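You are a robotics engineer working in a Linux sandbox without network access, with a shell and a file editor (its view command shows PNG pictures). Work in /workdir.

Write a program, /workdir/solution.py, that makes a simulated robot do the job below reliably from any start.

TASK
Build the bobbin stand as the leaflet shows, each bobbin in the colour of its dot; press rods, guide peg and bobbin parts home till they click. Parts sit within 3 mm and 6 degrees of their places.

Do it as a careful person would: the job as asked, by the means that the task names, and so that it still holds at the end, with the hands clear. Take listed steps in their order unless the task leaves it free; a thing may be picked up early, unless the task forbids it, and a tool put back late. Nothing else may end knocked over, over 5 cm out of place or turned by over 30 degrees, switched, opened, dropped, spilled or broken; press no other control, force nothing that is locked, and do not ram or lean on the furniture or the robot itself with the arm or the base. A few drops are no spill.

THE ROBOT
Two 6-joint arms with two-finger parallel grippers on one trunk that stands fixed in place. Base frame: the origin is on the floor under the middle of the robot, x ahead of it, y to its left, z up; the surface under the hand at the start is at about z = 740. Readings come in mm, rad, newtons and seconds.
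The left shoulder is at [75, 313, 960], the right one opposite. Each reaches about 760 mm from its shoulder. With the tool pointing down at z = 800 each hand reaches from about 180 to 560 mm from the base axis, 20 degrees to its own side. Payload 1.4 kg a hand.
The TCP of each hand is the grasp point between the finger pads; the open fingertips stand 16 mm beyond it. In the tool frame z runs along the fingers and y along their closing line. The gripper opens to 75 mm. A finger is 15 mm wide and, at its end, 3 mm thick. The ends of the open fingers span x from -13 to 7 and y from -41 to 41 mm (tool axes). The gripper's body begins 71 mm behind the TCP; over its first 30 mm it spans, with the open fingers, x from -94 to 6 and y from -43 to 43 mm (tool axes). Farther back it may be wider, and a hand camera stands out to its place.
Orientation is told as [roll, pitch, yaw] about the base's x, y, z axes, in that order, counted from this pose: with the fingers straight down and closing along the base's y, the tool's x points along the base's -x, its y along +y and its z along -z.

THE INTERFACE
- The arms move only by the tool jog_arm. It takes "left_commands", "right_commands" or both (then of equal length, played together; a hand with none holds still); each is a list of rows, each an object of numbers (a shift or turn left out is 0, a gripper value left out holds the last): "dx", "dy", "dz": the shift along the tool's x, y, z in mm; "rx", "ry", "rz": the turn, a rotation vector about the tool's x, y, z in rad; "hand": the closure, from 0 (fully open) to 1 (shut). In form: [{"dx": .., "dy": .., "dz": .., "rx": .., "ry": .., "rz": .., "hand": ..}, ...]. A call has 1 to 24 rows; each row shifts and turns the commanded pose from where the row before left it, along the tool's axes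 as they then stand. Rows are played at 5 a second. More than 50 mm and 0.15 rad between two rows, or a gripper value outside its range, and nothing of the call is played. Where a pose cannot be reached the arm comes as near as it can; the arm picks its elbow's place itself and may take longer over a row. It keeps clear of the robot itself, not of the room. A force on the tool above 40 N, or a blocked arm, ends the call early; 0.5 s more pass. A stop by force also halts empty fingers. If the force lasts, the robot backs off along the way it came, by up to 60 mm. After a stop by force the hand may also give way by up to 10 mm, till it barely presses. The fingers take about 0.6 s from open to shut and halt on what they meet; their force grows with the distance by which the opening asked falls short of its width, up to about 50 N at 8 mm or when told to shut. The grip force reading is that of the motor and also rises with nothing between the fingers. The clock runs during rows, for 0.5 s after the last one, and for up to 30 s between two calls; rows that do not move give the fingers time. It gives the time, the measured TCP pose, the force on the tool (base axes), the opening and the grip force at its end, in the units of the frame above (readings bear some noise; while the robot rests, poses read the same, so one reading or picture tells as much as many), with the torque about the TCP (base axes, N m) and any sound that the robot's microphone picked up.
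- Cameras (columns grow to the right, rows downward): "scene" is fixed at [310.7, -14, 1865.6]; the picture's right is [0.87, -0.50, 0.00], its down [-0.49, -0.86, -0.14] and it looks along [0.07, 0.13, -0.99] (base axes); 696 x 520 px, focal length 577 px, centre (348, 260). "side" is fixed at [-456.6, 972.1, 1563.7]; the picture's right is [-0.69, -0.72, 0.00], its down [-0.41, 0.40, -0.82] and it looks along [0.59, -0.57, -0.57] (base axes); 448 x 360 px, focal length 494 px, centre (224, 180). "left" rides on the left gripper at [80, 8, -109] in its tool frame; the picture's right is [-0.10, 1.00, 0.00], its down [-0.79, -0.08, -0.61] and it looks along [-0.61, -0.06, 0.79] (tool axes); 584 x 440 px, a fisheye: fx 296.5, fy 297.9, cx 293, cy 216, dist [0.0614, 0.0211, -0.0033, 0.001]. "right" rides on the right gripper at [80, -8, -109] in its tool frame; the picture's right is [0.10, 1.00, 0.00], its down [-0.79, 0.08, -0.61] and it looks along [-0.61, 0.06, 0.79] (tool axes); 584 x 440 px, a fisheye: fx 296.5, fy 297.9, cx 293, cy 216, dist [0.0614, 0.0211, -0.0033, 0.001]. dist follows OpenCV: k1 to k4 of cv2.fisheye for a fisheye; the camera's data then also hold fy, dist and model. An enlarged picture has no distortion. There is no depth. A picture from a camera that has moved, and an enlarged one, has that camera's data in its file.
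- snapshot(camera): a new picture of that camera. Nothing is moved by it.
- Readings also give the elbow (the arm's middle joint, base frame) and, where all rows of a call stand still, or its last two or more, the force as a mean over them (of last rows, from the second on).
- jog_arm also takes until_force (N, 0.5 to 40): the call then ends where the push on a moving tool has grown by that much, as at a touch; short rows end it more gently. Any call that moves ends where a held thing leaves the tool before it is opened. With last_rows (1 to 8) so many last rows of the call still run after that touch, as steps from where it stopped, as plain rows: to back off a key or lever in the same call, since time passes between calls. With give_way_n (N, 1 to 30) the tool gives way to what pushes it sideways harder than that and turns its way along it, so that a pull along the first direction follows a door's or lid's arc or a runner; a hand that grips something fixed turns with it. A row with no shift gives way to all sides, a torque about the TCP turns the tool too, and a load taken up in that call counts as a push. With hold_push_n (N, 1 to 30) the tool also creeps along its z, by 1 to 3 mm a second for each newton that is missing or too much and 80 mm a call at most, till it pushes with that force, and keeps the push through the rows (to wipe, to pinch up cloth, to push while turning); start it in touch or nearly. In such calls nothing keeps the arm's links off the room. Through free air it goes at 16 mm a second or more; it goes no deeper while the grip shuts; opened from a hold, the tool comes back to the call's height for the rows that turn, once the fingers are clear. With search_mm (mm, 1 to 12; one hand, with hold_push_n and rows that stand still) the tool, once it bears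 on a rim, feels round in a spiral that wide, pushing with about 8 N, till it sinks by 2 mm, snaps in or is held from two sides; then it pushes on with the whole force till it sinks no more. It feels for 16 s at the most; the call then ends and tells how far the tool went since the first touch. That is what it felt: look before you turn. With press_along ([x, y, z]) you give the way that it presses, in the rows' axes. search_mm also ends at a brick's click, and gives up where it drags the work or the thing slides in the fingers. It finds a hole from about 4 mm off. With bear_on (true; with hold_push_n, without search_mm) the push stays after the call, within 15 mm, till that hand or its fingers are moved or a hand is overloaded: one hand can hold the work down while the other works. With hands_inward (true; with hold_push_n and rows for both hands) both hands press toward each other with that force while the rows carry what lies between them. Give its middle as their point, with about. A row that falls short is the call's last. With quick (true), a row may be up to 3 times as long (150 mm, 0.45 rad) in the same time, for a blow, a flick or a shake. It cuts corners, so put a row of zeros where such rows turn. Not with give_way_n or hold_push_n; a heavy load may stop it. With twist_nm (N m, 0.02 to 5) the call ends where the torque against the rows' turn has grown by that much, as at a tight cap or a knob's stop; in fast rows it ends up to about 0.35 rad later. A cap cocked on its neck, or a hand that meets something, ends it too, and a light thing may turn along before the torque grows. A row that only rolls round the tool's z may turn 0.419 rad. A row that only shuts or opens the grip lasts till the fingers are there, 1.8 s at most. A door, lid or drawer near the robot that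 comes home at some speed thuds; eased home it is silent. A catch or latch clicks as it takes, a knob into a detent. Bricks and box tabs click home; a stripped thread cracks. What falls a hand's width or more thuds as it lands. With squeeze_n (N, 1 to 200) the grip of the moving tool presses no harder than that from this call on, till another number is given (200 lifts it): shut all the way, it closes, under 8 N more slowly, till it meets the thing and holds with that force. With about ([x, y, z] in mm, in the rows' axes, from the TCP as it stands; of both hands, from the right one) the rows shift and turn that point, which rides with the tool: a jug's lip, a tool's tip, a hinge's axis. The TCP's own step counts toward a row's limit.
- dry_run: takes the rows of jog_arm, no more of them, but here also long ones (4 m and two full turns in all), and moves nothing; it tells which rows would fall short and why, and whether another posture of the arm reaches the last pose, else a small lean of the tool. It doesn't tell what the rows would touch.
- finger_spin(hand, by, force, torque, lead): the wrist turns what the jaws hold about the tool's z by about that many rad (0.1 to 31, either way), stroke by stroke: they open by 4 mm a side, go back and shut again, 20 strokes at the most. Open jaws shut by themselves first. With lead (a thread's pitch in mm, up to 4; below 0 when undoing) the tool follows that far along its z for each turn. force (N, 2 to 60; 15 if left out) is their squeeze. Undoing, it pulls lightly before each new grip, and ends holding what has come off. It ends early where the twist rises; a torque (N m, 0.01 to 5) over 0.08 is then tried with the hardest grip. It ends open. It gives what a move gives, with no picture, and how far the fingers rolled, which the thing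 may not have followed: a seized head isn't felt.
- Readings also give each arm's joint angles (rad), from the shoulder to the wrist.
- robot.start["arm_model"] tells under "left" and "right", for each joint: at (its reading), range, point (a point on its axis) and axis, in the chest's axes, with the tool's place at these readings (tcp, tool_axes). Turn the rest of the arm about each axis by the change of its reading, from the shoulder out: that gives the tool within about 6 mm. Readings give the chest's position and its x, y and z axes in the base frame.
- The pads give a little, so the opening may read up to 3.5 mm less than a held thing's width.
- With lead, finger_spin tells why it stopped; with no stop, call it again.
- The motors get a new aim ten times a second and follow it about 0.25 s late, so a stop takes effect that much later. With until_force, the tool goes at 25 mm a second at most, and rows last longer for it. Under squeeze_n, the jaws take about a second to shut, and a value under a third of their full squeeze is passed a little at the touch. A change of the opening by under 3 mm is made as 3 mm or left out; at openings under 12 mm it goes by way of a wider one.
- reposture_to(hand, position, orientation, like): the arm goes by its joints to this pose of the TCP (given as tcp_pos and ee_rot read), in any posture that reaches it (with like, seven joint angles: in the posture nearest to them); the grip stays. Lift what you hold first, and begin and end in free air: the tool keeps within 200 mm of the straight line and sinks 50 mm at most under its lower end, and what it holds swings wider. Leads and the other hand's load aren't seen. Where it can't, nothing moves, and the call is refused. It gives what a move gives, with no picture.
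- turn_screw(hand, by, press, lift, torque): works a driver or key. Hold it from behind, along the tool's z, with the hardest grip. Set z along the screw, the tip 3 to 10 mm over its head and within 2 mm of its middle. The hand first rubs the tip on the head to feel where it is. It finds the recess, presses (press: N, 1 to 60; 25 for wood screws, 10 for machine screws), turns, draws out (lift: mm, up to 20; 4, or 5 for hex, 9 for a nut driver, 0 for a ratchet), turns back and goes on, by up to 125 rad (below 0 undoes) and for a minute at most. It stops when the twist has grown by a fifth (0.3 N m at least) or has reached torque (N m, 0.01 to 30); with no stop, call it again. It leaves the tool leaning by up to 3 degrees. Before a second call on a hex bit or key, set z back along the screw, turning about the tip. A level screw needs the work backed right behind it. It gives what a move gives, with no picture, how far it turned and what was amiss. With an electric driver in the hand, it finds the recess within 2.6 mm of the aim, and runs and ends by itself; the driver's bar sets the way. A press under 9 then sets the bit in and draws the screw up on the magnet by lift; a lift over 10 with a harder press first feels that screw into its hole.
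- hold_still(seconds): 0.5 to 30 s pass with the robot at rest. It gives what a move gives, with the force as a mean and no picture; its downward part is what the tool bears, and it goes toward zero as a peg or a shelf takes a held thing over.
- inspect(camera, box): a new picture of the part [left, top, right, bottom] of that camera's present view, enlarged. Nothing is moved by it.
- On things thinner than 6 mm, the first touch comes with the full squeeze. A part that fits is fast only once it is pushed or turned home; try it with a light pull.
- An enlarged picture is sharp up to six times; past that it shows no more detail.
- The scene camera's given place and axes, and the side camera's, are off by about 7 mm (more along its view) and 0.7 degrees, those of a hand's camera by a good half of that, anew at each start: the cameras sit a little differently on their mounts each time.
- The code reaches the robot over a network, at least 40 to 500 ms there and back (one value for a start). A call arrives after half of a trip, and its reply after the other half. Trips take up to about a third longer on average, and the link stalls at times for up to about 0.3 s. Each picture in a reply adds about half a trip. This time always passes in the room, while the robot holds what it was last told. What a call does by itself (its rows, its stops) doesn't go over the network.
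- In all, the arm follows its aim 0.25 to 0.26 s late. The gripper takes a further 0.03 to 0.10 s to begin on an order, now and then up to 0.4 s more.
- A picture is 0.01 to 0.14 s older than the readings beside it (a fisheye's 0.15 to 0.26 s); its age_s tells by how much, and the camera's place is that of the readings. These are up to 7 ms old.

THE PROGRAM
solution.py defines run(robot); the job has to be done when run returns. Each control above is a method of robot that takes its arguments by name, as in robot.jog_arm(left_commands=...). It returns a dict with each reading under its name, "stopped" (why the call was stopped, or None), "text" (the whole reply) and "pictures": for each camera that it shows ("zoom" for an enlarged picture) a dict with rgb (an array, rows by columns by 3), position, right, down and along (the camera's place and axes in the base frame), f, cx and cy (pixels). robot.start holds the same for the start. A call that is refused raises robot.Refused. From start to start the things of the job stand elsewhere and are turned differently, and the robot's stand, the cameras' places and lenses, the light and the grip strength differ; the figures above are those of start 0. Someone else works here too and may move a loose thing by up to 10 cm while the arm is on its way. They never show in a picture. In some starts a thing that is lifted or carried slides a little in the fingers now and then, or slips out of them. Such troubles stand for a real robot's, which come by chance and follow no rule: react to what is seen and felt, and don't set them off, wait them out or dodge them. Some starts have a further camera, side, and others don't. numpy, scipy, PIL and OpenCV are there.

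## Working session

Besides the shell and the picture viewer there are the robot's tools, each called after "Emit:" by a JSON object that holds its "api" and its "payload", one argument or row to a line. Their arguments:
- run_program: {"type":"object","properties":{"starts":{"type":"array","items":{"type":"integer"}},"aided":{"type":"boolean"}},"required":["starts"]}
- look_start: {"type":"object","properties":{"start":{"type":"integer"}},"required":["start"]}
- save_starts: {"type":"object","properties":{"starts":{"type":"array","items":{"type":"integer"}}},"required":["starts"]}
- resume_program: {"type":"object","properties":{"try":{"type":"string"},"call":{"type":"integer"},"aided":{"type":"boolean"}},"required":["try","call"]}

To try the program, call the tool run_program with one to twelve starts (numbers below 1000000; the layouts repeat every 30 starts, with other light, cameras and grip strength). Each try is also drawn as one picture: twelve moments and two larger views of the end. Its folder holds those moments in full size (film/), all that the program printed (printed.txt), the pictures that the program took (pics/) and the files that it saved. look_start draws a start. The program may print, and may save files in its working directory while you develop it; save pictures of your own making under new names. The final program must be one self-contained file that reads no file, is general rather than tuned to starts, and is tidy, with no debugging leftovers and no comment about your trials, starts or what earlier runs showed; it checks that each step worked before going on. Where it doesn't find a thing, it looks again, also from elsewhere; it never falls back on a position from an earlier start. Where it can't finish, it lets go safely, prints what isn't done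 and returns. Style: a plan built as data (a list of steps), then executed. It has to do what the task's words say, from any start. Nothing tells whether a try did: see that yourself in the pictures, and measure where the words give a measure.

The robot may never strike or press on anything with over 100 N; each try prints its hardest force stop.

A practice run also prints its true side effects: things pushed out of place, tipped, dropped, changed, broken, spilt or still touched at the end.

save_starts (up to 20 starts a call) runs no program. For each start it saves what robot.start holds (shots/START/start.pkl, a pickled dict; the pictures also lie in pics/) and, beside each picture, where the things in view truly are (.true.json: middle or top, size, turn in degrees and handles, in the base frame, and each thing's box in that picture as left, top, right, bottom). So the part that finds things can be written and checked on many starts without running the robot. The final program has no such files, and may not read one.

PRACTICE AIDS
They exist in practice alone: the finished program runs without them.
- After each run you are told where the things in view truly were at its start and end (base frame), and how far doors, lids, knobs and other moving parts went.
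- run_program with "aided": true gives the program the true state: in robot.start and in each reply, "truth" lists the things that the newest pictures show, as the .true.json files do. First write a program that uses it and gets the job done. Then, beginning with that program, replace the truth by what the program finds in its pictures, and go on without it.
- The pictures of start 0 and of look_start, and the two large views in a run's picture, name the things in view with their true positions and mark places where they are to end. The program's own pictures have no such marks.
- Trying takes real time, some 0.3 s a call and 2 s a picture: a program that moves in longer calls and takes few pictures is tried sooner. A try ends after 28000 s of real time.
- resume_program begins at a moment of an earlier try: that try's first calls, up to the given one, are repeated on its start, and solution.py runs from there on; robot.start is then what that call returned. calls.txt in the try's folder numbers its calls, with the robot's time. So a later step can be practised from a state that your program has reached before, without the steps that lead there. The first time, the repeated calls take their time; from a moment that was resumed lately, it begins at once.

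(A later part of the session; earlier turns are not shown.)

```bash
cd /workdir && cat src/d_model.py src/e_room.py src/f_arm.py src/g_find.py
```

```text
# --------------------------------------------------------------- calibration

class ArmModel:
    """Where a tool truly is for given joint readings, learned from looks at the plank.

    The unknowns are the errors of the arm's base and of the hand, the joints' zero errors,
    their sag under the links' weight, and the play of the first joint.
    """

    SCALE = np.r_[[15] * 3, [0.015] * 3, [3] * 3, [0.01] * 3, [0.025] * 6,
                  [0.0005, 0.001, 0.003, 0.006, 0.002], 0.001]
    USUAL = np.r_[8, 0, 0, 0, -0.012, 0, [0] * 9, 0.03, 0, 0, [0.0005, 0.0007, 0.007, 0.012, 0], -0.0015]
    TYPICAL = np.array([0, 0.5, 1.7, 0.5, 1.57, 0])

    def __init__(self, side, mount):
        self.side, self.mount, self.looks = side, mount, []
        self.adopt(np.zeros(len(self.SCALE)))

    def adopt(self, errors):
        self.errors, self.values = errors, self.USUAL + errors * self.SCALE
        self.base = shift(*column(self.side)) @ twist(self.values[:6]) @ shift(*-column(self.side))
        self.hand, self.usual = twist(self.values[6:12]), self.offsets(self.TYPICAL)

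    def offsets(self, q, way=0.0):
        return self.values[12:18] + np.r_[self.values[23] * way, self.values[18:23] * weight_torques(self.side, q)[1:]]

    def tool(self, q, way=0.0):
        return self.base @ forward(self.side, q + self.offsets(q, way)) @ self.hand

    def links(self, q):
        """Points along the axis of the upper arm, and along those of the forearm and wrist."""
        shoulder, elbow, fore, wrist = apply(self.base, chain(self.side, q + self.usual)[0])
        return np.linspace(shoulder, elbow, 9), np.r_[np.linspace(elbow, fore, 9), np.linspace(fore, wrist, 3)]

    def rough(self, T):
        """The joint readings for a true pose or a stack of them, with the usual sag."""
        return joints(self.side, inv(self.base) @ T @ inv(self.hand)) - self.usual

    def readings(self, T, way=0.0):
        """The joint readings at which the tool truly has the pose T."""
        q = self.rough(T)
        true = q + self.usual
        for _ in range(3):
            q = true - self.offsets(q, way)
        return q

    def learn(self, q, way, camera, plank):
        """Adds a look in which the plank, seen from the pose camera, was aligned as the body plank."""
        back = np.kron(np.eye(2), plank.pose[:3, :3].T)
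        noise = back @ (plank.covariance + spread(0.4, 0.1)) @ back.T
        self.looks.append((q, way, inv(camera) @ plank.pose, np.linalg.cholesky(np.linalg.inv(noise)).T))

    def misfits(self, plank, errors):
        self.adopt(errors)
        return np.array([weight @ untwist(inv(plank) @ self.tool(q, way) @ self.mount @ seen)
                         for q, way, seen, weight in self.looks])

    def solve(self, plank):
        errors = self.errors
        for _ in range(3):
            misfit = self.misfits(plank, errors)
            trust = np.repeat(1 / np.sqrt(1 + (misfit ** 2).sum(1) / 25), 6)
            slopes = np.array([(self.misfits(plank, errors + 1e-4 * e) - misfit).ravel() * trust / 1e-4
                               for e in np.eye(len(errors))])
            information = slopes @ slopes.T + np.eye(len(errors))
            errors = errors - np.linalg.solve(information, slopes @ (misfit.ravel() * trust) + errors)
        return norm(self.misfits(plank, errors), axis=1)


# ---------------------------------------------------------------- collisions

LINK_RADIUS = 42.0
Load = namedtuple("Load", "shape pose")


def arm_points(model, T, width):
    """Points all over an arm, for the other arm to keep away from."""
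    ball = LINK_RADIUS * unit([v for v in itertools.product((-1, 0, 1), repeat=3) if any(v)])
    finger = FINGER.skin[::3] + (0, width / 2, 0)
    hand = apply(T, np.r_[PALM.skin[::6], finger, finger * (1, -1, 1)])
    links = np.vstack(model.links(np.nan_to_num(model.rough(T))))
    return np.r_[hand, (links[:, None] + ball).reshape(-1, 3)]


class Clutter:
    """All that an arm must not touch: points on things, the floor under them and the walls."""

    def __init__(self, points, walls, floor=TRAY):
        self.points, self.walls, self.floor = points, walls, floor

    def slack(self, model, T, width, load=None, enough=8.0):
        """The room (mm) left around the arm beyond its safety margins, up to enough."""
        q = model.rough(T)
        if leeway(q) < -0.1:
            return -100.0
        upper, links = model.links(q)
        finger = FINGER.corners + (0, width / 2, 0)
        tips, palm = apply(T, np.r_[finger, finger * (1, -1, 1)]), apply(T, PALM.corners)
        sideways = np.r_[tips[:, 1], palm[:, 1], links[:, 1] - LINK_RADIUS, links[:, 1] + LINK_RADIUS]
        local = apply(inv(T), self.points[norm(self.points - apply(T, (-10, 0, -90)), axis=1) < 150 + enough])
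        slack = min(enough, tips[:, 2].min() - self.floor - 1, palm[:, 2].min() - self.floor - 4,
                    sideways.min() - self.walls[0], self.walls[1] - sideways.max(),
                    PALM.gap(apply(inv(T), upper), 99) - LINK_RADIUS - 5)
        if slack > 0:
            slack = PALM.gap(local, slack + 4) - 4
            local[:, 1] = np.abs(local[:, 1]) - width / 2
            slack = FINGER.gap(local, slack + 1) - 1
        reach = LINK_RADIUS + 8 + enough
        near = self.points[((self.points > links.min(0) - reach) & (self.points < links.max(0) + reach)).all(1)]
        if slack > 0 and len(near):
            slack = min(slack, cdist(near, links).min() - LINK_RADIUS - 8)
        if slack > 0 and load:
            at = T @ load.pose
            slack = min(load.shape.gap(apply(inv(at), self.points), slack),
                        apply(at, load.shape.corners)[:, 2].min() - self.floor)
        return slack

    def route(self, model, start, goal, width, load, margin):
        """Postures from start to goal that keep margin mm of slack, or None."""
        ends = [model.tool(q) for q in (start, goal)]
        spare = [self.slack(model, T, width, load, margin) for T in ends]

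        def clear(a, b):
            path = between(model.side, a, b, 12, 0.06)
            for i in sorted(range(len(path)), key=lambda i: i % 5):
                T = model.tool(path[i])
                need = min(s - 1 + 0.1 * norm(T[:3, 3] - end[:3, 3]) for s, end in zip(spare, ends))
                if self.slack(model, T, width, load, margin) < min(need, margin):
                    return False
            return True

        if clear(start, goal):
            return [start, goal]
        rng = np.random.default_rng(0)
        for scatter in np.linspace(0, 1, 80):
            stops = []
            for T in ends:
                away = rng.uniform(40, 200) * UP - rng.uniform(0, 100) * T[:3, 2] + scatter * rng.normal(0, 60, 3)
                stops.append(model.rough(shift(*away) @ T) + scatter * rng.normal(0, 0.15, 6))
            for via in ([stops[0]], [stops[1]], stops):
                path = [start, *via, goal]
                if leeway(np.array(via)).min() > 0.05 and all(clear(a, b) for a, b in zip(path, path[1:])):
                    return path
        return None


def between(side, a, b, mm, turn):
    """Postures after a up to b, evenly spaced, in steps of the tool under mm and turn."""
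    tools = [forward(side, q) for q in np.linspace(a, b, 7)]
    steps = np.array([untwist(inv(A) @ B) for A, B in zip(tools, tools[1:])])
    count = int(6 * max(norm(steps[:, :3], axis=1).max() / mm, norm(steps[:, 3:], axis=1).max() / turn)) + 1
    return np.linspace(a, b, count + 1)[1:]


# ---------------------------------------------------------------------- arms

class Trouble(Exception):
    """A step did not work out; it may be tried again."""


class Rig:
    """The robot with both arms, whose state follows every reply."""

    def __init__(self, robot):
        self.robot, self.clicks = robot, 0
        self.arms = [Arm(self, name) for name in SIDES]
        self.note(robot.start)
        for arm in self.arms:
            arm.forget_aim()

    def note(self, reply):
        for arm in self.arms:
            arm.read(reply)
        self.clicks += any(word in str(reply.get("heard")) for word in ("snap", "click"))
        self.reply = reply  #dev
        if reply.get("heard") or reply.get("stopped"): trace("!!", reply["time"], reply.get("heard"), reply["stopped"])  #dev
        return reply

    def call(self, tool, **arguments):
        try:
            return self.note(getattr(self.robot, tool)(**arguments))
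        except self.robot.Refused as refusal:
            raise Trouble(f"{tool} was refused: {refusal}")

    def picture(self, camera, box=None):
        if box is None:
            return self.robot.snapshot(camera=camera)["pictures"][camera]
        return self.robot.inspect(camera=camera, box=box)["pictures"]["zoom"]

    def zoom(self, name, whole, points):
        """An enlarged view of the points by the camera whose whole view is given."""
        pixels = whole.project(points)
        middle, half = (pixels.min(0) + pixels.max(0)) / 2, max(np.ptp(pixels, axis=0).max() / 2 + 12, 50)
        half = np.minimum(half, whole.size / 2)
        middle = np.clip(middle, half, whole.size - half)
        return View(self.picture(name, [int(v) for v in (*(middle - half), *(middle + half))]), whole.camera)


class Arm:
    def __init__(self, rig, name):
        self.rig, self.name, self.side = rig, name, SIDES[name]
        self.q, self.way, self.held, self.load = None, 0.0, None, None
        self.lens = View(rig.robot.start["pictures"][name])
        self.lens.mat = mat_tone(self.lens)
        self.model = ArmModel(self.side, inv(self.told(rig.robot.start)) @ self.lens.camera)

    def told(self, reply):
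        turn = Rotation.from_euler("xyz", reply[f"{self.name}_ee_rot"]).as_matrix()
        return pose(turn @ FINGERS_DOWN, reply[f"{self.name}_tcp_pos"])

    def read(self, reply):
        q = joints(self.side, self.told(reply))
        if np.isnan(q).any():
            q = np.delete(reply[f"{self.name}_joint angles"], 2)
        if self.q is not None:
            self.way = np.clip(self.way + (q[0] - self.q[0]) / 0.0015, -1, 1)
        self.q, self.width = q, reply[f"{self.name}_grip_width"]
        self.force = np.array(reply.get(f"{self.name}_mean force", reply[f"{self.name}_ft_force"]))
        self.update()

    def update(self):
        self.tool = self.model.tool(self.q, self.way)

    @property
    def other(self):
        return self.rig.arms[self is self.rig.arms[0]]

    def body(self):
        return Body(gripper_shape(round(self.width)), self.tool)

    def look(self, points=None):
        """A picture of the hand's camera, enlarged on the points if there are any."""
        self.lens.camera = self.tool @ self.model.mount
        if points is None:
            view = View(self.rig.picture(self.name), self.lens.camera)
        else:
            view = self.rig.zoom(self.name, self.lens, points)
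        view.mat, view.hands = self.lens.mat, [arm.body() for arm in self.rig.arms]
        return view

    def jog(self, rows, **options):
        """Plays rows; after a stop the robot aims at where the tool then is."""
        for first in range(0, len(rows), 24):
            reply = self.rig.call("jog_arm", **{f"{self.name}_commands": rows[first:first + 24]}, **options)
            if reply["stopped"] or any("reach" in key for key in reply):
                self.forget_aim()
                break
        return reply

    def forget_aim(self):
        self.aim, self.wish, self.lead, self.trim = forward(self.side, self.q), self.q, np.zeros(6), np.zeros(6)

    def rows(self, postures):
        """Rows through the postures, in which each joint's aim leads by as much as its friction holds it back."""
        rows = []
        for q in np.array(postures) + self.trim:
            self.lead = np.clip(self.lead + 1.5 * (q - self.wish), -FRICTION, FRICTION)
            aim = forward(self.side, q + self.lead)
            rows.append(dict(zip(("dx", "dy", "dz", "rx", "ry", "rz"), untwist(inv(self.aim) @ aim).tolist())))
            self.aim, self.wish = aim, q
        return rows

    def posture(self, T):
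        q = self.model.readings(T, self.way)
        if leeway(q) < -0.15:
            raise Trouble(f"the {self.name} arm cannot reach there")
        return q

    def follow(self, path, speed=44):
        """Goes through a list of postures, starting and ending gently."""
        fine = np.vstack([between(self.side, a, b, speed / 4, speed / 1400) for a, b in zip(path, path[1:])])
        marks, last = [0], len(fine) - 1
        while marks[-1] < last:
            marks.append(marks[-1] + int(np.clip(min(marks[-1] + 2, (last - marks[-1]) / 2), 1, 4)))
        return self.jog(self.rows(fine[marks]) + [{}])

    def straight(self, T, step=15, rest=0, **options):
        """Moves the tool along a straight line to the pose T."""
        start = self.model.tool(self.wish - self.trim, self.way)
        change = untwist(inv(start) @ T)
        count = int(max(norm(change[:3]) / step, norm(change[3:]) / 0.08)) + 1
        postures = [self.posture(blend(start, T, (i + 1) / count)) for i in range(count)]
        return self.jog(self.rows(postures) + [{}] * rest, **options)

    def settle(self, T, mm=1.0, point=(0, 0, 0), tries=6):
        """Goes to the pose T and corrects the aim until a point that rides with the tool is in place."""
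        for _ in range(tries):
            check(self.straight(T))
            miss = inv(self.tool) @ T
            trace("settle", deg(untwist(miss)), apply(miss, point) - point)  #dev
            if norm(apply(miss, point) - point) < mm and norm(untwist(miss)[3:]) < 0.015 * mm:
                break
            self.trim = np.clip(self.trim + 0.4 * (self.posture(T) - self.q), -0.02, 0.02)

    def push(self, T, point, force):
        """Holds the pose T while a point of the tool exerts a force."""
        q = self.posture(T)
        force = forward(self.side, q)[:3, :3] @ T[:3, :3].T @ force
        aims = between(self.side, self.wish - self.trim, q + strain(self.side, q, point, force), 8, 0.04)
        return self.jog(self.rows(aims) + [{}] * 2)

    def open(self, width):
        """Sets the fingers to an opening; 0 grips."""
        return self.jog([{"hand": float(np.clip(1 - width / 75, 0, 1))}, {}])


def check(reply):
    if reply["stopped"]:
        raise Trouble(f"a move was stopped: {reply['stopped']}")


# ------------------------------------------------------------ finding things

COLOURS = ("orange", "teal", "purple")
CELL = 2.0
FIELD = np.array([[100.0, -650.0], [900.0, 820.0]])


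def ramp(value, low, high):
    return np.clip((value - low) / (high - low), 0, 1)


def tones(view):
    """Logarithmic redness, blueness and brightness of each pixel."""
    r, g, b = np.log(cv2.GaussianBlur(view.rgb, (0, 0), 0.6) + 8).transpose(2, 0, 1)
    return np.dstack([r - g, b - g, np.max([r, g, b], 0)])


def mat_tone(view):
    """The tones of the green table mat, which serve as this picture's white balance."""
    x, y = np.meshgrid(np.arange(260, 620, 5.0), np.arange(-400, 650, 5.0))
    pixels = view.project(np.stack([x, y, 0 * x + TABLE], -1))
    seen = view.sample(tones(view), pixels[view.shows(pixels)])
    seen = seen[seen[:, 2] > np.percentile(seen[:, 2], 70) - 0.6]
    return np.median(seen[np.argsort(seen[:, 0] + seen[:, 1])[:len(seen) // 3 + 1]], 0)


def materials(view):
    """For each material, how much each pixel looks like it (0 to 1)."""
    red, blue, bright = np.float32(tones(view) - view.mat).transpose(2, 0, 1)
    on_mat = (np.hypot(red, blue) < 0.03) & (np.abs(bright) < 0.5)
    bright = bright - np.median(np.r_[bright[on_mat], np.zeros(3000, np.float32)])
    grey = ramp(np.hypot(red - 0.09, blue - 0.05), 0.24, 0.14)
    wide, narrow = (cv2.getStructuringElement(cv2.MORPH_ELLIPSE, (n, n)) for n in (29, 13))
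    streak = cv2.morphologyEx(bright, cv2.MORPH_CLOSE, narrow) - cv2.morphologyEx(bright, cv2.MORPH_OPEN, narrow)
    return {"orange": ramp(red, 0.28, 0.42) * ramp(blue, -0.05, -0.18),
            "teal": ramp(red, -0.15, -0.35),
            "purple": ramp(blue, 0.18, 0.35) * ramp(red, 0.1, 0.25),
            "beech": ramp(red - blue, 0.12, 0.3) * ramp(blue, -0.02, -0.12) * ramp(red, 0.55, 0.4) * ramp(bright, -0.3, 0.1),
            "walnut": ramp(red, 0.08, 0.2) * ramp(np.abs(blue + 0.05), 0.3, 0.2),
            "white": grey * ramp(bright, 0.1, 0.6),
            "ivory": grey * ramp(bright, 0.0, 0.3) * ramp(cv2.morphologyEx(bright, cv2.MORPH_TOPHAT, wide), 0.08, 0.25),
            "steel": grey * np.maximum(ramp(streak, 0.08, 0.25), ramp(red, 0.1, 0.16)),
            "lit": ramp(bright, -0.75, -0.55)}


def unhidden(view, bodies):
    """A mask of the pixels that none of the bodies covers."""
    mask = np.ones(view.rgb.shape[:2], np.float32)
    for body in bodies:
        for _, corners in body.shape.pieces:
            corners = apply(body.pose, corners)
            if apply(inv(view.camera), corners)[:, 2].min() > 10:
                cv2.fillConvexPoly(mask, cv2.convexHull(view.project(corners).astype(np.int32)), 0)
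    return mask


class Survey:
    """Maps of the table from above, one for each material and height, merged from several views."""

    def __init__(self, views, covers=()):
        self.views, self.sources, self.maps = views, [], {}
        for view in views:
            looks = materials(view)
            looks["lit"] *= unhidden(view, (*view.hands, *covers))
            self.sources.append((view, looks))
        self.grid = np.stack(np.meshgrid(*(np.arange(*span, CELL) for span in FIELD.T), indexing="ij"), -1)

    def map(self, material, height):
        if (material, height) not in self.maps:
            points = np.dstack([self.grid, np.full(self.grid.shape[:2], height)])
            total, weight = 0.0, 0.02
            for view, looks in self.sources:
                pixels, rays = view.project(points), points - view.camera[:3, 3]
                lit, value = view.sample(np.dstack([looks["lit"], looks[material]]), pixels).transpose(2, 0, 1)
                distance = norm(rays, axis=-1)
                share = lit * view.shows(pixels) * np.minimum(view.focal[0] / distance, 1) * (rays[..., 2] / distance) ** 4
                total, weight = total + share * value, weight + share
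            self.maps[material, height] = np.pad(np.float32(total / weight), 150)
        return self.maps[material, height]

    def search(self, template, yaws, region=FIELD, count=3, own=None):
        """The best places (score, x, y, yaw) of a template: rows of material (None: own), height, points, weight."""
        (x0, y0), (x1, y1) = ((np.clip(region, *FIELD) - FIELD[0]) / CELL).astype(int)
        scores = np.zeros((len(yaws), x1 - x0, y1 - y0), np.float32)
        for score, yaw in zip(scores, yaws):
            for material, height, points, weight in template:
                image = self.map(material or own, height)
                steps = np.rint(points @ rot(UP * yaw)[:2, :2].T / CELL).astype(int) + 150
                score += sum(image[x0 + i:x1 + i, y0 + j:y1 + j] for i, j in steps) * (weight / len(points))
        best, found = scores.max(0), []
        for _ in range(count):
            i, j = np.unravel_index(best.argmax(), best.shape)
            found.append((float(best[i, j]), *self.grid[x0 + i, y0 + j], yaws[scores[:, i, j].argmax()]))
            cv2.circle(best, (int(j), int(i)), 12, -9, -1)
        return found


def ring(radius, at=(0, 0), n=16):
    return circle(0, radius, n)[0][:, :2] + at[:2]


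def patch(x, y, nx, ny, at=(0, 0)):
    return np.array(list(itertools.product(np.linspace(-x, x, nx), np.linspace(-y, y, ny)))) + at


def border(x, y, nx, ny, at=(0, 0)):
    return np.r_[patch(x, y, nx, 2, at), patch(x, y, 2, ny + 2, at)[np.arange(2 * ny + 4) % (ny + 2) % (ny + 1) > 0]]


def degrees(*span):
    return np.radians(np.arange(*span))


PLANK_TEMPLATE = [("walnut", PLANK_TOP, border(128, 53, 10, 4), 0.5), ("walnut", PLANK_TOP, border(147, 72, 10, 4), -0.5)]
PLANK_TEMPLATE += [(colour, PLANK_TOP, ring(radius, dot, 6), weight) for colour, dot in zip(COLOURS, DOTS)
                   for radius, weight in ((4, 0.2), (16, -0.2))]
RIM_TEMPLATE = [("beech", 750.0, border(127.5, 167.5, 14, 16), 1.3), ("beech", 750.0, border(141, 181, 7, 8), -1)]
RACK_TEMPLATE = [("beech", 768.0, patch(86, 8, 12, 2, (0, 120)), 0.4)] + [(*row[:3], row[3] * 0.6) for row in RIM_TEMPLATE]
LEAFLET_TEMPLATE = [("white", TABLE + up * 0.866, patch(0, 200, 1, 12, (up / 2, 0)), weight)
                    for up, weight in ((8, 0.6), (60, 0.4))] + [("white", TABLE, patch(0, 200, 1, 12, (-15, 0)), -1)]


def fit(views, body, covers):
    """Aligns a body with the three views that show it best."""
    counts = [len(visible_edges(view, body, covers)[0]) for view in views]
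    best = [copy.copy(views[i]) for i in np.argsort(counts)[::-1][:3]]
    align(best[:1], [body, *covers], reaches=(12, 5), search=True)
    align(best, [body, *covers], [([view], spread(1.0, 0.25)) for view in best[1:]], reaches=(7, 3, 2))
    return body.match
```

```bash
cd /workdir && cat src/h_plan.py src/hh_lies.py src/i_bench.py src/j_job.py
```

```text
# ------------------------------------------------------- grasps and stances

ROD_TOP = 130.0
BACK_OFF, HOVER = 50.0, 30.0
Grasp = namedtuple("Grasp", "pose width merit")
Stance = namedtuple("Stance", "score tool opening")
Move = namedtuple("Move", "score arm grasp pick place target")


class Kind:
    """A sort of part: its shape, how it may be held, and the turns that leave it unchanged."""

    def __init__(self, name, shape, grasps, spins=36, two_ended=False):
        self.name, self.shape = name, shape
        self.height = shape.corners[:, 2].max()
        self.middle = UP * self.height / 2
        self.grasps = [g for g in grasps if PALM.gap(apply(g.pose, shape.skin), 9) > 5]
        turns = [flat(0, 0, 0, a) for a in np.arange(spins) * 2 * np.pi / spins]
        flipped = [pose(rot(EX * np.pi), 2 * self.middle) @ T for T in turns if two_ended]
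        self.turns = np.array(turns + flipped)


def grasp(tilt, contact, at, width, merit):
    """The upright part's point at is held at the pads' point contact, the tool leaning by tilt degrees."""
    upright = pose(tool_pose((0, 0, 0), 0, np.radians(tilt))[:3, :3].T, contact)
    return Grasp(upright @ shift(*-np.asarray(at, float)), width, merit)


def tip_drop(tilt, contact):
    """How far the fingertips reach below the contact point of a tool that leans by tilt degrees."""
    down = np.sin(np.radians(tilt)) * EX + np.cos(np.radians(tilt)) * UP
    return ((FINGER.corners - contact) @ down).max()


def boss_grasps(width):
    """Grasps of the boss on top of a disc, with the fingertips just above the disc."""
    contacts = [(tilt, np.array([3.5 if tilt > 25 else 1.0, 0, 13])) for tilt in (-35, -25, -15, 0, 15, 25, 35, 42, 49, 55, 62)]
    return [grasp(tilt, c, UP * (19 + tip_drop(tilt, c)), width, -(tilt / 70) ** 2) for tilt, c in contacts]


TILTS = (-60, -50, -40, -25, -10, 10, 25, 35, 45, 55, 62, 70)
ROD_KIND = Kind("rod", ROD, [grasp(t, (0, 0, 4), UP * h, 8, -h / 150 - ((t - 35) / 60) ** 2)
                             for t in TILTS for h in (60, 80, 105, 130)], two_ended=True)
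CORE_KIND = Kind("core", CORE, [grasp(t, (0, 0, 6), UP * h, 33, -((t - 20) / 90) ** 2 - h / 100)
                                for t in TILTS for h in (35, 48)], two_ended=True)
PEG_KIND = Kind("peg", PEG, [grasp(t, c, UP * (h + tip_drop(t, c)), 18, merit) for t in TILTS
                             for c in (np.array([-4.0, 0, 8]) if t > 0 else np.array([1.0, 0, 11]),)
                             for h, merit in ((15, 0), (43, -1))])
WHORL_KIND = Kind("whorl", WHORL, boss_grasps(15.6))
END_KIND = Kind("end", END, boss_grasps(24.4))
RAIL_KIND = Kind("rail", RAIL, [grasp(t, (1, 0, 8), (x, 0, 3 + tip_drop(t, (1, 0, 8))), 22, -(x / 70) ** 2 - (t / 70) ** 2)
                                for t in (-35, -20, 0, 15, 30, 45, 55) for x in range(-88, 89, 22)], spins=2)


def stance(arm, clutter, kind, at, hold, rise, beat=-np.inf):
    """The best way for an arm to hold a part that stands at the pose at and has to rise by rise."""
    tools = at @ kind.turns @ inv(hold.pose)
    tools = tools[np.abs(tools[:, 2, 1]) < 0.27]
    lifts = np.linspace(0, rise, int(rise / 25) + 2)
    paths = np.stack([shift(0, 0, up) @ tools for up in lifts] + [tools @ shift(0, 0, -BACK_OFF * k) for k in (0.5, 1)], 1)
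    postures = arm.model.rough(paths)
    room = leeway(postures).min(1)
    wring = np.nan_to_num((postures[:, 0, 4] - np.pi / 2) ** 2 + 0.3 * postures[:, 0, 5] ** 2)
    hopes = 6 * np.minimum(room - 0.35, 0) - 0.3 * wring - 8 * tools[:, 2, 1] ** 2
    best = None
    for i in np.argsort(-hopes):
        for spare, cost in ((24, 0), (9, 0.7)):
            if room[i] < 0.06 or hopes[i] - cost <= (best.score if best else beat):
                break
            slack = 6.0
            for k, T in enumerate(paths[i]):
                if slack > 0:
                    width = hold.width + (0 if 0 < k < len(lifts) else spare)
                    slack = clutter.slack(arm.model, T, width, enough=slack)
            score = hopes[i] - cost - (1 - slack / 6) ** 2
            if slack > 0 and score > (best.score if best else beat):
                best = Stance(score, tools[i], hold.width + spare)
    return best


class Planner:
    """Finds how a part gets from where it lies to its seat, by way of resting places if need be."""

    def __init__(self, arms, clutter, kind):
        self.arms, self.clutter, self.kind = arms, clutter, kind
        self.holds = [(arm, hold) for hold in kind.grasps for arm in arms]

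    def stances(self, at, rise, among):
        lowest = apply(at, self.kind.shape.corners)[:, 2].min()
        self.clutter.floor = TABLE if lowest < TRAY - 3 else TRAY
        found = {i: stance(self.holds[i][0], self.clutter, self.kind, at, self.holds[i][1], rise) for i in among}
        return {i: s for i, s in found.items() if s}

    def move(self, picks, places, target):
        moves = [Move(self.holds[i][1].merit + picks[i].score + places[i].score, *self.holds[i], picks[i], places[i], target)
                 for i in picks.keys() & places.keys()]
        return max(moves, key=lambda m: m.score, default=None)

    def first_move(self, at, seat, rise, rests):
        """The first move on the best way to the seat, or None."""
        every = range(len(self.holds))
        picks, places = self.stances(at, 45, every), self.stances(seat, rise, every)
        best = self.move(picks, places, seat)
        for rest in rests:
            if best and best.score > -4.5:
                break
            there = self.stances(rest, 45, picks.keys() | places.keys())
            first, second = self.move(picks, there, rest), self.move(there, places, seat)
            if first and second and (not best or min(first.score, second.score) - 2 > best.score):
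                best = first._replace(score=min(first.score, second.score) - 2)
        return best


def viewpoints(arm, target, distances, elevations, count=4000):
    """Tool poses within easy reach whose camera looks past the fingers at the target."""
    low, high = np.transpose([distances, np.radians(elevations), (-np.pi, np.pi), (0.08, 0.36), (-0.35, 0.35)])
    distance, elevation, azimuth, above, aside = np.random.default_rng(0).uniform(low, high, (count, 5)).T
    sight = np.c_[np.cos(elevation) * np.cos(azimuth), np.cos(elevation) * np.sin(azimuth), -np.sin(elevation)]
    angles = np.c_[azimuth + aside, elevation + above - np.pi / 2]
    tools = np.tile(np.eye(4), (count, 1, 1))
    tools[:, :3, :3] = Rotation.from_euler("ZY", angles).as_matrix() @ FINGERS_DOWN
    tools[:, :3, 3] = target - sight * distance[:, None] - tools[:, :3, :3] @ arm.model.mount[:3, 3]
    return tools[leeway(arm.model.rough(tools)) > 0.2]


def in_sight(arm, T, points, bodies=()):
    """Which of the points the hand's camera sees with the tool at T."""
    camera = T @ arm.model.mount
    seen = arm.lens.shows(arm.lens.project(points, camera), 15)
    for body in (Body(gripper_shape(round(arm.width)), T), *bodies):
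        if seen.any():
            seen &= ~body.hides(camera[:3, 3], points, 1.0)
    return seen


# ------------------------------------------------------ how loose parts rest

Lie = namedtuple("Lie", "pose yaws template")
ON_SIDE = pose(rot(EY * np.pi / 2))
HUB, DISC_FACE, AROUND_DISC = ring(8.5, n=8), ring(24), ring(37)
LIES = {
    WHORL_KIND: [Lie(np.eye(4), [0], [(None, 762, DISC_FACE, 1), (None, 762, AROUND_DISC, -0.8), ("white", 774, HUB, -0.7)])],
    END_KIND: [Lie(np.eye(4), [0], [(None, 762, DISC_FACE, 0.6), (None, 762, AROUND_DISC, -0.8), ("white", 774, HUB, 0.5)])],
    CORE_KIND: [Lie(shift(-35, 0, 16.5) @ ON_SIDE, degrees(0, 180, 7.5),
                    [(None, 762, np.r_[patch(22, 11, 5, 3), patch(31, 6, 2, 2)], 1), (None, 762, border(41, 23, 6, 3), -1)]),
                Lie(np.eye(4), [0], [(None, 805, ring(12.5), 1), (None, 805, ring(26), -1)])],
    PEG_KIND: [Lie(shift(-30, 0, 9) @ ON_SIDE, degrees(0, 360, 10),
                   [("ivory", 756, np.r_[patch(4, 5, 2, 2, (-11, 0)), patch(3, 5, 2, 2, (23, 0)), patch(6, 2, 3, 2, (6, 0))], 1),
                    ("ivory", 756, border(31, 15, 7, 2, (5, 0)), -1)])],
    RAIL_KIND: [Lie(np.eye(4), degrees(0, 180, 2), [("beech", 762, patch(101, 7, 14, 2), 1), ("beech", 762, patch(95, 20, 10, 2), -0.6),
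                                                    ("beech", 762, patch(113, 5, 2, 2), -0.4)])],
    ROD_KIND: [Lie(shift(-74, 0, 4) @ ON_SIDE, degrees(0, 180, 2), [("steel", 748, patch(70, 1.5, 14, 2), 1),
                                                                    ("steel", 748, border(84, 12, 10, 1), -1)]),
               Lie(np.eye(4), [0], [("steel", height, ring(1.5, n=4), 0.2) for height in (762, 790, 820, 850, 880)]
                   + [("steel", 820, ring(14, n=8), -1)])]}


# ----------------------------------------------------------------- the bench

PLANK_FEATURES = np.array([*ROD_HOLES, *DOTS, PEG_HOLE, *(PLANK.corners[PLANK.corners[:, 2] == 0])])
ON_TABLE = spread((6, 6, 0.1), (0.02, 0.02, 3))


class Part(Body):
    def __init__(self, kind, colour, at):
        super().__init__(kind.shape, at, pivot=kind.middle)
        self.kind, self.colour, self.seated, self.views = kind, colour, False, []

    @property
    def middle(self):
        return apply(self.pose, self.kind.middle)


def around(point, reach):
    return np.array([point[:2] - reach, point[:2] + reach])


def still(bodies):
    """Copies of bodies that only hide things."""
    return [Body(b.shape, b.pose) for b in bodies]


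class Bench:
    """What is known of the table, and the moves and looks that keep it known."""

    def __init__(self, rig):
        self.rig, self.arms = rig, rig.arms
        self.plank, self.fixtures, self.parts = None, {"stand": Body(STAND, np.eye(4))}, []
        left, right = (arm.tool[1, 3] for arm in self.arms)
        self.walls, self.floor = [min(-440, right - 70), max(600, left + 70)], 905.0
        self.scene = View(rig.robot.start["pictures"]["scene"])
        self.scene.mat = mat_tone(self.scene)

    def standing(self, *without):
        """All things on the table but the given ones and those in a hand."""
        without = [*without, *(arm.held for arm in self.arms)]
        return [b for b in (self.plank, *self.fixtures.values(), *self.parts) if b not in without]

    def covers(self, *without):
        return [arm.body() for arm in self.arms] + still(self.standing(*without))

    def clutter(self, *without, beside=None):
        points = [apply(b.pose, b.shape.skin) for b in self.standing(*without)]
        if beside:
            points.append(arm_points(beside.model, beside.tool, beside.width))
            if beside.load:
                points.append(apply(beside.tool @ beside.load.pose, beside.load.shape.skin))
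        return Clutter(np.vstack(points), self.walls, self.floor)

    def way_to(self, arm, T, margin):
        return self.clutter(beside=arm.other).route(arm.model, arm.q, arm.posture(T), arm.width, arm.load, margin)

    def make_room(self, arm, *tools):
        """Parks the other arm if it is near one of the tool's poses."""
        other = self.clutter(*self.standing(), beside=arm.other)
        other.walls, other.floor = (-np.inf, np.inf), 0
        alone = Clutter(np.zeros((0, 3)), other.walls, 0)
        if any(other.slack(arm.model, T, 75, arm.load, 14) < alone.slack(arm.model, T, 75, arm.load, 14) for T in tools):
            self.park(arm.other)

    def travel(self, arm, T, make_way=True):
        """Takes the tool through free air to the pose T."""
        if make_way:
            self.make_room(arm, T)
        for margin in (20, 10):
            path = self.way_to(arm, T, margin)
            if path:
                return check(arm.follow(path))
            if make_way:
                self.park(arm.other)
        raise Trouble(f"no free way for the {arm.name} arm")

    def park(self, arm):
        T = tool_pose((310, 310 * arm.side, 1010), 0, 0.45)
        if norm(arm.tool[:3, 3] - T[:3, 3]) > 25:
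            self.travel(arm, T, make_way=False)

    def scene_view(self):
        view = View(self.rig.picture("scene"), self.scene.camera)
        view.mat = self.scene.mat
        return view

    def spot_plank(self, view, region, latitude=ON_TABLE):
        """The plank as a view shows it somewhere in the region, or None."""
        hands = [arm.body() for arm in self.arms]
        score, x, y, yaw = Survey([view], hands).search(PLANK_TEMPLATE, degrees(0, 360, 4), region, 1)[0]
        plank = Body(PLANK, flat(x, y, PLANK_TOP, yaw), latitude)
        align([view], [plank, *hands, *still(self.parts)], reaches=(14, 5, 3, 2), search=True)
        trace("plank", score, plank.match, plank.seen)  #dev
        return plank if score > 0.45 and plank.match > 0.5 else None

    def find_plank(self):
        for arm in (None, *self.arms):
            if arm:
                self.park(arm)
            plank = self.spot_plank(self.scene_view(), [(180, -280), (700, 380)])
            if plank and (plank.seen > 110 or arm is self.arms[-1]):
                self.plank = Body(PLANK, plank.pose)
                return
        raise Trouble("the plank is not to be seen")

    def find_leaflet(self):
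        region = [(self.plank.pose[0, 3] + 140, -250), (900, 400)]
        score, x, y, yaw = Survey([self.scene_view()]).search(LEAFLET_TEMPLATE, degrees(-24, 25, 3), region, 1)[0]
        if score < 0.5:
            x, y, yaw = self.plank.pose[0, 3] + 170, self.plank.pose[1, 3], 0
        self.fixtures["leaflet"] = Body(LEAFLET, flat(x - 5, y, TABLE, yaw))

    def fit_mount(self, arm):
        """Finds how the camera sits on the hand from the fingers' edges in its picture."""
        view = arm.look()
        fingers = Body(finger_outline(arm.width), arm.tool, spread(3, 0.5))
        align([view], [fingers], reaches=(20, 6, 3, 2), search=True)
        trace("mount", arm.name, fingers.match, deg(untwist(inv(arm.tool) @ fingers.pose)))  #dev
        if fingers.match > 0.5:
            arm.model.mount = inv(fingers.pose) @ view.camera

    def calibrate(self, arm, count):
        """Looks at the plank from unlike postures until the arm's model rests on count looks."""
        features = apply(self.plank.pose, PLANK_FEATURES)
        tools = viewpoints(arm, self.plank.pose[:3, 3], (240, 400), (25, 88))
        postures = joints(arm.side, tools) * (1.5, 1.5, 1.5, 1, 1, 0.7)
        tried = [joints(arm.side, arm.tool)]
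        novelty = np.nan_to_num(-np.abs(tools[:, 2, 3] - 1000) / 100)
        clutter = self.clutter(beside=arm.other)
        for _ in range(len(tools)):
            if len(arm.model.looks) >= count:
                return
            i = novelty.argmax()
            novelty[i] = -np.inf
            if in_sight(arm, tools[i], features).sum() < 9 or clutter.slack(arm.model, tools[i], 75, enough=25) < 25:
                continue
            self.travel(arm, tools[i])
            view = arm.look()
            seen = self.spot_plank(view, around(self.plank.pose[:3, 3], 70), spread(8, 3))
            if seen:
                arm.model.learn(arm.q, arm.way, view.camera, seen)
                misfit = arm.model.solve(self.plank.pose)
                trace("calibrate", arm.name, deg(untwist(inv(self.plank.pose) @ seen.pose)), misfit)  #dev
                arm.update()
            distance = np.nan_to_num(norm(postures - postures[i], axis=1))
            novelty = np.minimum(novelty, distance) if len(tried) > 1 else np.where(np.isinf(novelty), novelty, distance)
            tried.append(postures[i])
            if len(tried) > len(arm.model.looks) + 5:
                break
        raise Trouble(f"the {arm.name} hand cannot make out the plank")

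    def overlook(self, arm, spots):
        """Pictures of spots on the table, each from as steeply above as the arm can get."""
        views = []
        for x, y in spots:
            target, clutter = np.array([x, y, TRAY]), self.clutter(beside=arm.other)
            tools = viewpoints(arm, target, (260, 400), (40, 90), 2000)
            sight = target - (tools @ arm.model.mount)[:, :3, 3]
            effort = np.abs(arm.model.rough(tools) - arm.q).max(1)
            for T in tools[np.argsort(norm(sight[:, :2], axis=1) + 0.5 * norm(sight, axis=1) + 40 * effort)]:
                if clutter.slack(arm.model, T, arm.width, enough=20) >= 20:
                    self.travel(arm, T)
                    views.append(arm.look())
                    break
        return views

    def watch(self, arm, points, avoid):
        """Puts the hand where it sees the points from beside the other hand, which will pass the poses avoid."""
        holder, middle = arm.other, points.mean(0)
        tools = np.r_[[arm.tool], viewpoints(arm, middle, (170, 420), (10, 55), 12000)]
        sight = middle - (tools @ arm.model.mount)[:, :3, 3]
        hopes = 2 * np.abs(unit(sight[:, :2]) @ unit(holder.tool[:2, 1])) - norm(sight, axis=1) / 300 - np.abs(unit(sight)[:, 2])
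        hopes[0] += 0.4
        clutter = self.clutter(beside=holder)
        clutter.points = np.vstack([clutter.points, *(arm_points(holder.model, T, 60) for T in avoid)])
        covers, features = self.covers(), apply(self.plank.pose, PLANK_FEATURES)
        covers.pop(self.arms.index(arm))
        good = []
        for i in np.argsort(-np.nan_to_num(hopes, nan=-9)):
            if len(good) >= 12:
                break
            if clutter.slack(arm.model, tools[i], arm.width, enough=20) >= 20:
                hidden = 1 - in_sight(arm, tools[i], points, covers).mean()
                good.append((hopes[i] - 3 * hidden - 0.1 * max(8 - in_sight(arm, tools[i], features).sum(), 0), i))
        for hope, i in sorted(good, reverse=True)[:4]:
            trace("watch", hope, i, tools[i][:3, 3])  #dev
            path = i and self.way_to(arm, tools[i], 14)
            if path:
                check(arm.follow(path))
            if path or i == 0:
                return

    def sharpen(self, arm, part, mm=2.5, turn=4):
        """Corrects the pose of a part from where the hand now is; tells whether the part is there."""
        view = arm.look(apply(part.pose, part.shape.corners))
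        older = [([v], spread(0.8, 0.2)) for v in part.views[-2:]]
        part.spread = spread(mm, turn)
        before = part.pose  #dev
        align([view, *part.views[-2:]], [part, *self.covers(part)], older, reaches=(24, 8, 3, 2), search=True)
        trace("sharpen", part.kind.name, part.match, part.seen, deg(untwist(inv(before) @ part.pose)))  #dev
        show("sharpen", [view], [part, *self.covers(part)])  #dev
        part.views.append(view)
        return part.match > 0.35


# ------------------------------------------------------------------- the job

Step = namedtuple("Step", "kind colour seat gates force")
PLAN = [Step(PEG_KIND, None, PEG_HOLE - 12 * UP, [0], 33)]
PLAN += [Step(ROD_KIND, None, hole - 18 * UP, [0], 33) for hole in ROD_HOLES]
PLAN += [Step(kind, colour, hole + height * UP, gates, 33)
         for kind, height, gates in ((WHORL_KIND, 0, [ROD_TOP]), (CORE_KIND, 18, [ROD_TOP, 28]), (END_KIND, 78, [ROD_TOP, 88]))
         for colour, hole in zip(COLOURS, ROD_HOLES)]
PLAN += [Step(RAIL_KIND, None, ROD_HOLES[1] + 118 * UP, [ROD_TOP], 11)]
FIXED = spread(0.01, 0.001)


class Hands:
    """Takes, carries and seats one part at a time."""

    def __init__(self, bench):
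        self.bench = bench

    def take(self, part, move):
        arm, bench = move.arm, self.bench
        part.pose, hold = move.pick.tool @ move.grasp.pose, inv(move.grasp.pose)
        arm.open(move.pick.opening)
        bench.make_room(arm, move.pick.tool, shift(0, 0, 45) @ move.pick.tool)
        bench.travel(arm, move.pick.tool @ shift(0, 0, -BACK_OFF))
        for back in (BACK_OFF, 20):
            arm.settle(part.pose @ hold @ shift(0, 0, -back), 2.0)
            if not bench.sharpen(arm, part):
                raise Trouble(f"the {part.kind.name} is not where it was")
        arm.settle(part.pose @ hold @ shift(0, 0, -7), 1.5)
        arm.settle(part.pose @ hold, 1.0, tries=4)
        reply = arm.open(0)
        trace("grip", arm.width, reply[arm.name + "_finger_force"], arm.force)  #dev
        arm.held, arm.load = part, Load(part.shape, inv(arm.tool) @ part.pose)
        start = arm.tool
        for up in (12, 28, 45):
            check(arm.straight(shift(0, 0, up) @ start, 6))
            trace("lift", arm.width, arm.force)  #dev
        self.feel(arm)

    def feel(self, arm):
        """Finds how the held part sits in the fingers."""
        part = arm.held
        part.pose, part.pivot = arm.tool @ arm.load.pose, inv(arm.load.pose)[:3, 3]
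        part.spread = spread((2, 1, 2), (2, 4, 2), arm.tool[:3, :3])
        view = arm.look(apply(part.pose, part.shape.corners))
        align([view], [part, arm.body()], reaches=(24, 8, 3, 2), search=True)
        trace("feel", part.match, part.seen, deg(untwist(inv(arm.tool) @ part.pose @ inv(arm.load.pose))))  #dev
        show("feel", [view], [part, arm.body()])  #dev
        arm.load = Load(part.shape, inv(arm.tool) @ part.pose)

    def measure(self, arm, focus):
        """Aligns both hands' cameras with the stand and the held part with both; gives the tool's true pose."""
        bench, part = self.bench, arm.held
        groups = [[a.look(), a.look(focus)] for a in (arm, arm.other)]
        base = [Body(b.shape, b.pose, FIXED) for b in (bench.plank, *(p for p in bench.parts if p.seated))]
        hands = [arm.body(), arm.other.body()]
        part.pose, part.spread = arm.tool @ arm.load.pose, None
        for group in groups:
            align(group[:1], [*base, part, *hands], [(group, spread(2, 0.5))], reaches=(8, 3))
        hands[0].pose = groups[0][0].camera @ inv(arm.model.mount)
        part.pose, part.spread = hands[0].pose @ arm.load.pose, spread(1.5, 2)
        views = groups[0] + groups[1]
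        align(views, [*base, part, *hands], [(group, spread(0.7, 0.15)) for group in groups], reaches=(16, 6, 3, 2), search=True)
        tool = groups[0][0].camera @ inv(arm.model.mount)
        trace("measure", part.match, part.seen, base[0].match, "hand", deg(untwist(inv(tool) @ part.pose @ inv(arm.load.pose))),  #dev
              "tool", deg(untwist(inv(arm.tool) @ tool)))  #dev
        show("measure", views, [*base, part, *hands])  #dev
        arm.load = Load(part.shape, inv(tool) @ part.pose)
        return arm.tool @ inv(tool)

    def put(self, step, move):
        arm, bench = move.arm, self.bench
        part, seat = arm.held, bench.plank.pose @ shift(*step.seat)
        heights = [gate - step.seat[2] for gate in step.gates]
        planned = move.place.tool @ move.grasp.pose
        tools = [shift(0, 0, up) @ planned @ inv(arm.load.pose) for up in np.linspace(heights[0] + HOVER, 0, 4)]
        tools.append(tools[-1] @ shift(0, 0, -BACK_OFF))
        bench.make_room(arm, *tools)
        bench.travel(arm, tools[0])
        mouth = seat[:3, 3] + heights[0] * UP
        sides = np.array([12 * s * arm.tool[:3, 0] * (1, 1, 0) for s in (-1, 1)])
        bench.watch(arm.other, (mouth + np.outer([2, 12, HOVER - 2], UP) + sides[:, None]).reshape(-1, 3), tools[1:])
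        guide = Guide(self, arm, step, planned)
        for height in heights:
            guide.thread(height)
        guide.press()
        self.release(arm, move.place.opening)
        part.seated, part.pose = True, guide.goal(0)

    def release(self, arm, opening):
        arm.open(opening)
        arm.held = arm.load = None
        check(arm.straight(arm.tool @ shift(0, 0, -BACK_OFF), 10))


class Guide:
    """Leads a held part down onto its seat. Heights count from the seat."""

    def __init__(self, hands, arm, step, planned):
        self.hands, self.arm, self.part, self.step, self.planned = hands, arm, arm.held, step, planned
        self.flipped = planned[2, 2] < 0
        self.foot = UP * self.part.kind.height * self.flipped
        self.seat = apply(planned, self.foot)
        self.bias = np.eye(4)

    def goal(self, height):
        turn = self.planned[:3, :3]
        if len(self.part.kind.turns) > 4:
            turn = swing(self.part.pose[:3, 2], self.planned[:3, 2]) @ self.part.pose[:3, :3]
        return pose(turn, self.seat + height * UP - turn @ self.foot)

    def tool(self, height):
        return self.bias @ self.goal(height) @ inv(self.arm.load.pose)

    def offset(self):
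        """Where the part's foot is from the seat, by the arm's readings."""
        return apply(inv(self.bias) @ self.arm.tool @ self.arm.load.pose, self.foot) - self.seat

    def look(self, height):
        corners = apply(inv(self.bias) @ self.arm.tool @ self.arm.load.pose, self.part.shape.corners)
        self.bias = self.hands.measure(self.arm, np.r_[corners, [self.seat + (height - 20) * UP]])
        trace("  offset", self.offset(), np.degrees(self.part.pose[:2, 2]))  #dev

    def thread(self, height):
        """Brings the foot past a rim at this height."""
        arm = self.arm
        for attempt in range(5):
            if self.offset()[2] > height + 12:
                if self.offset()[2] < height + HOVER + 10:
                    self.look(height)
                check(arm.straight(self.tool(height + 6), 12, until_force=12))
            self.look(height)
            arm.settle(self.tool(height + 2.5), 1.0, apply(arm.load.pose, self.foot))
            for depth in (1, 3, 5):
                check(arm.straight(self.tool(height - depth), 1.5))
                trace("  enter", depth, self.offset(), arm.force)  #dev
            if self.offset()[2] < height - 2.5:
                return
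            check(arm.straight(self.tool(height + 5), 4))
        raise Trouble(f"the {self.part.kind.name} does not go in")

    def press(self):
        arm, rig = self.arm, self.arm.rig
        clicks = rig.clicks
        if self.offset()[2] > 20:
            check(arm.straight(self.tool(12), 8, until_force=12))
            self.look(0)
        check(arm.straight(self.tool(0), 3, rest=2))
        point, asked, idle = apply(arm.load.pose, self.foot), np.zeros(3), arm.force
        for _ in range(14):
            felt = idle - arm.force
            trace("  press", self.offset(), asked, arm.force, rig.clicks - clicks)  #dev
            if rig.clicks > clicks or -felt[2] > self.step.force:
                break
            asked = asked - 4 * UP - 0.5 * felt * (1, 1, 0)
            check(arm.push(self.tool(max(self.offset()[2] - 1, 0)), point, asked))
        arm.push(self.tool(0), point, np.zeros(3))
        trace("  eased", self.offset(), arm.force)  #dev
        self.look(0)
```

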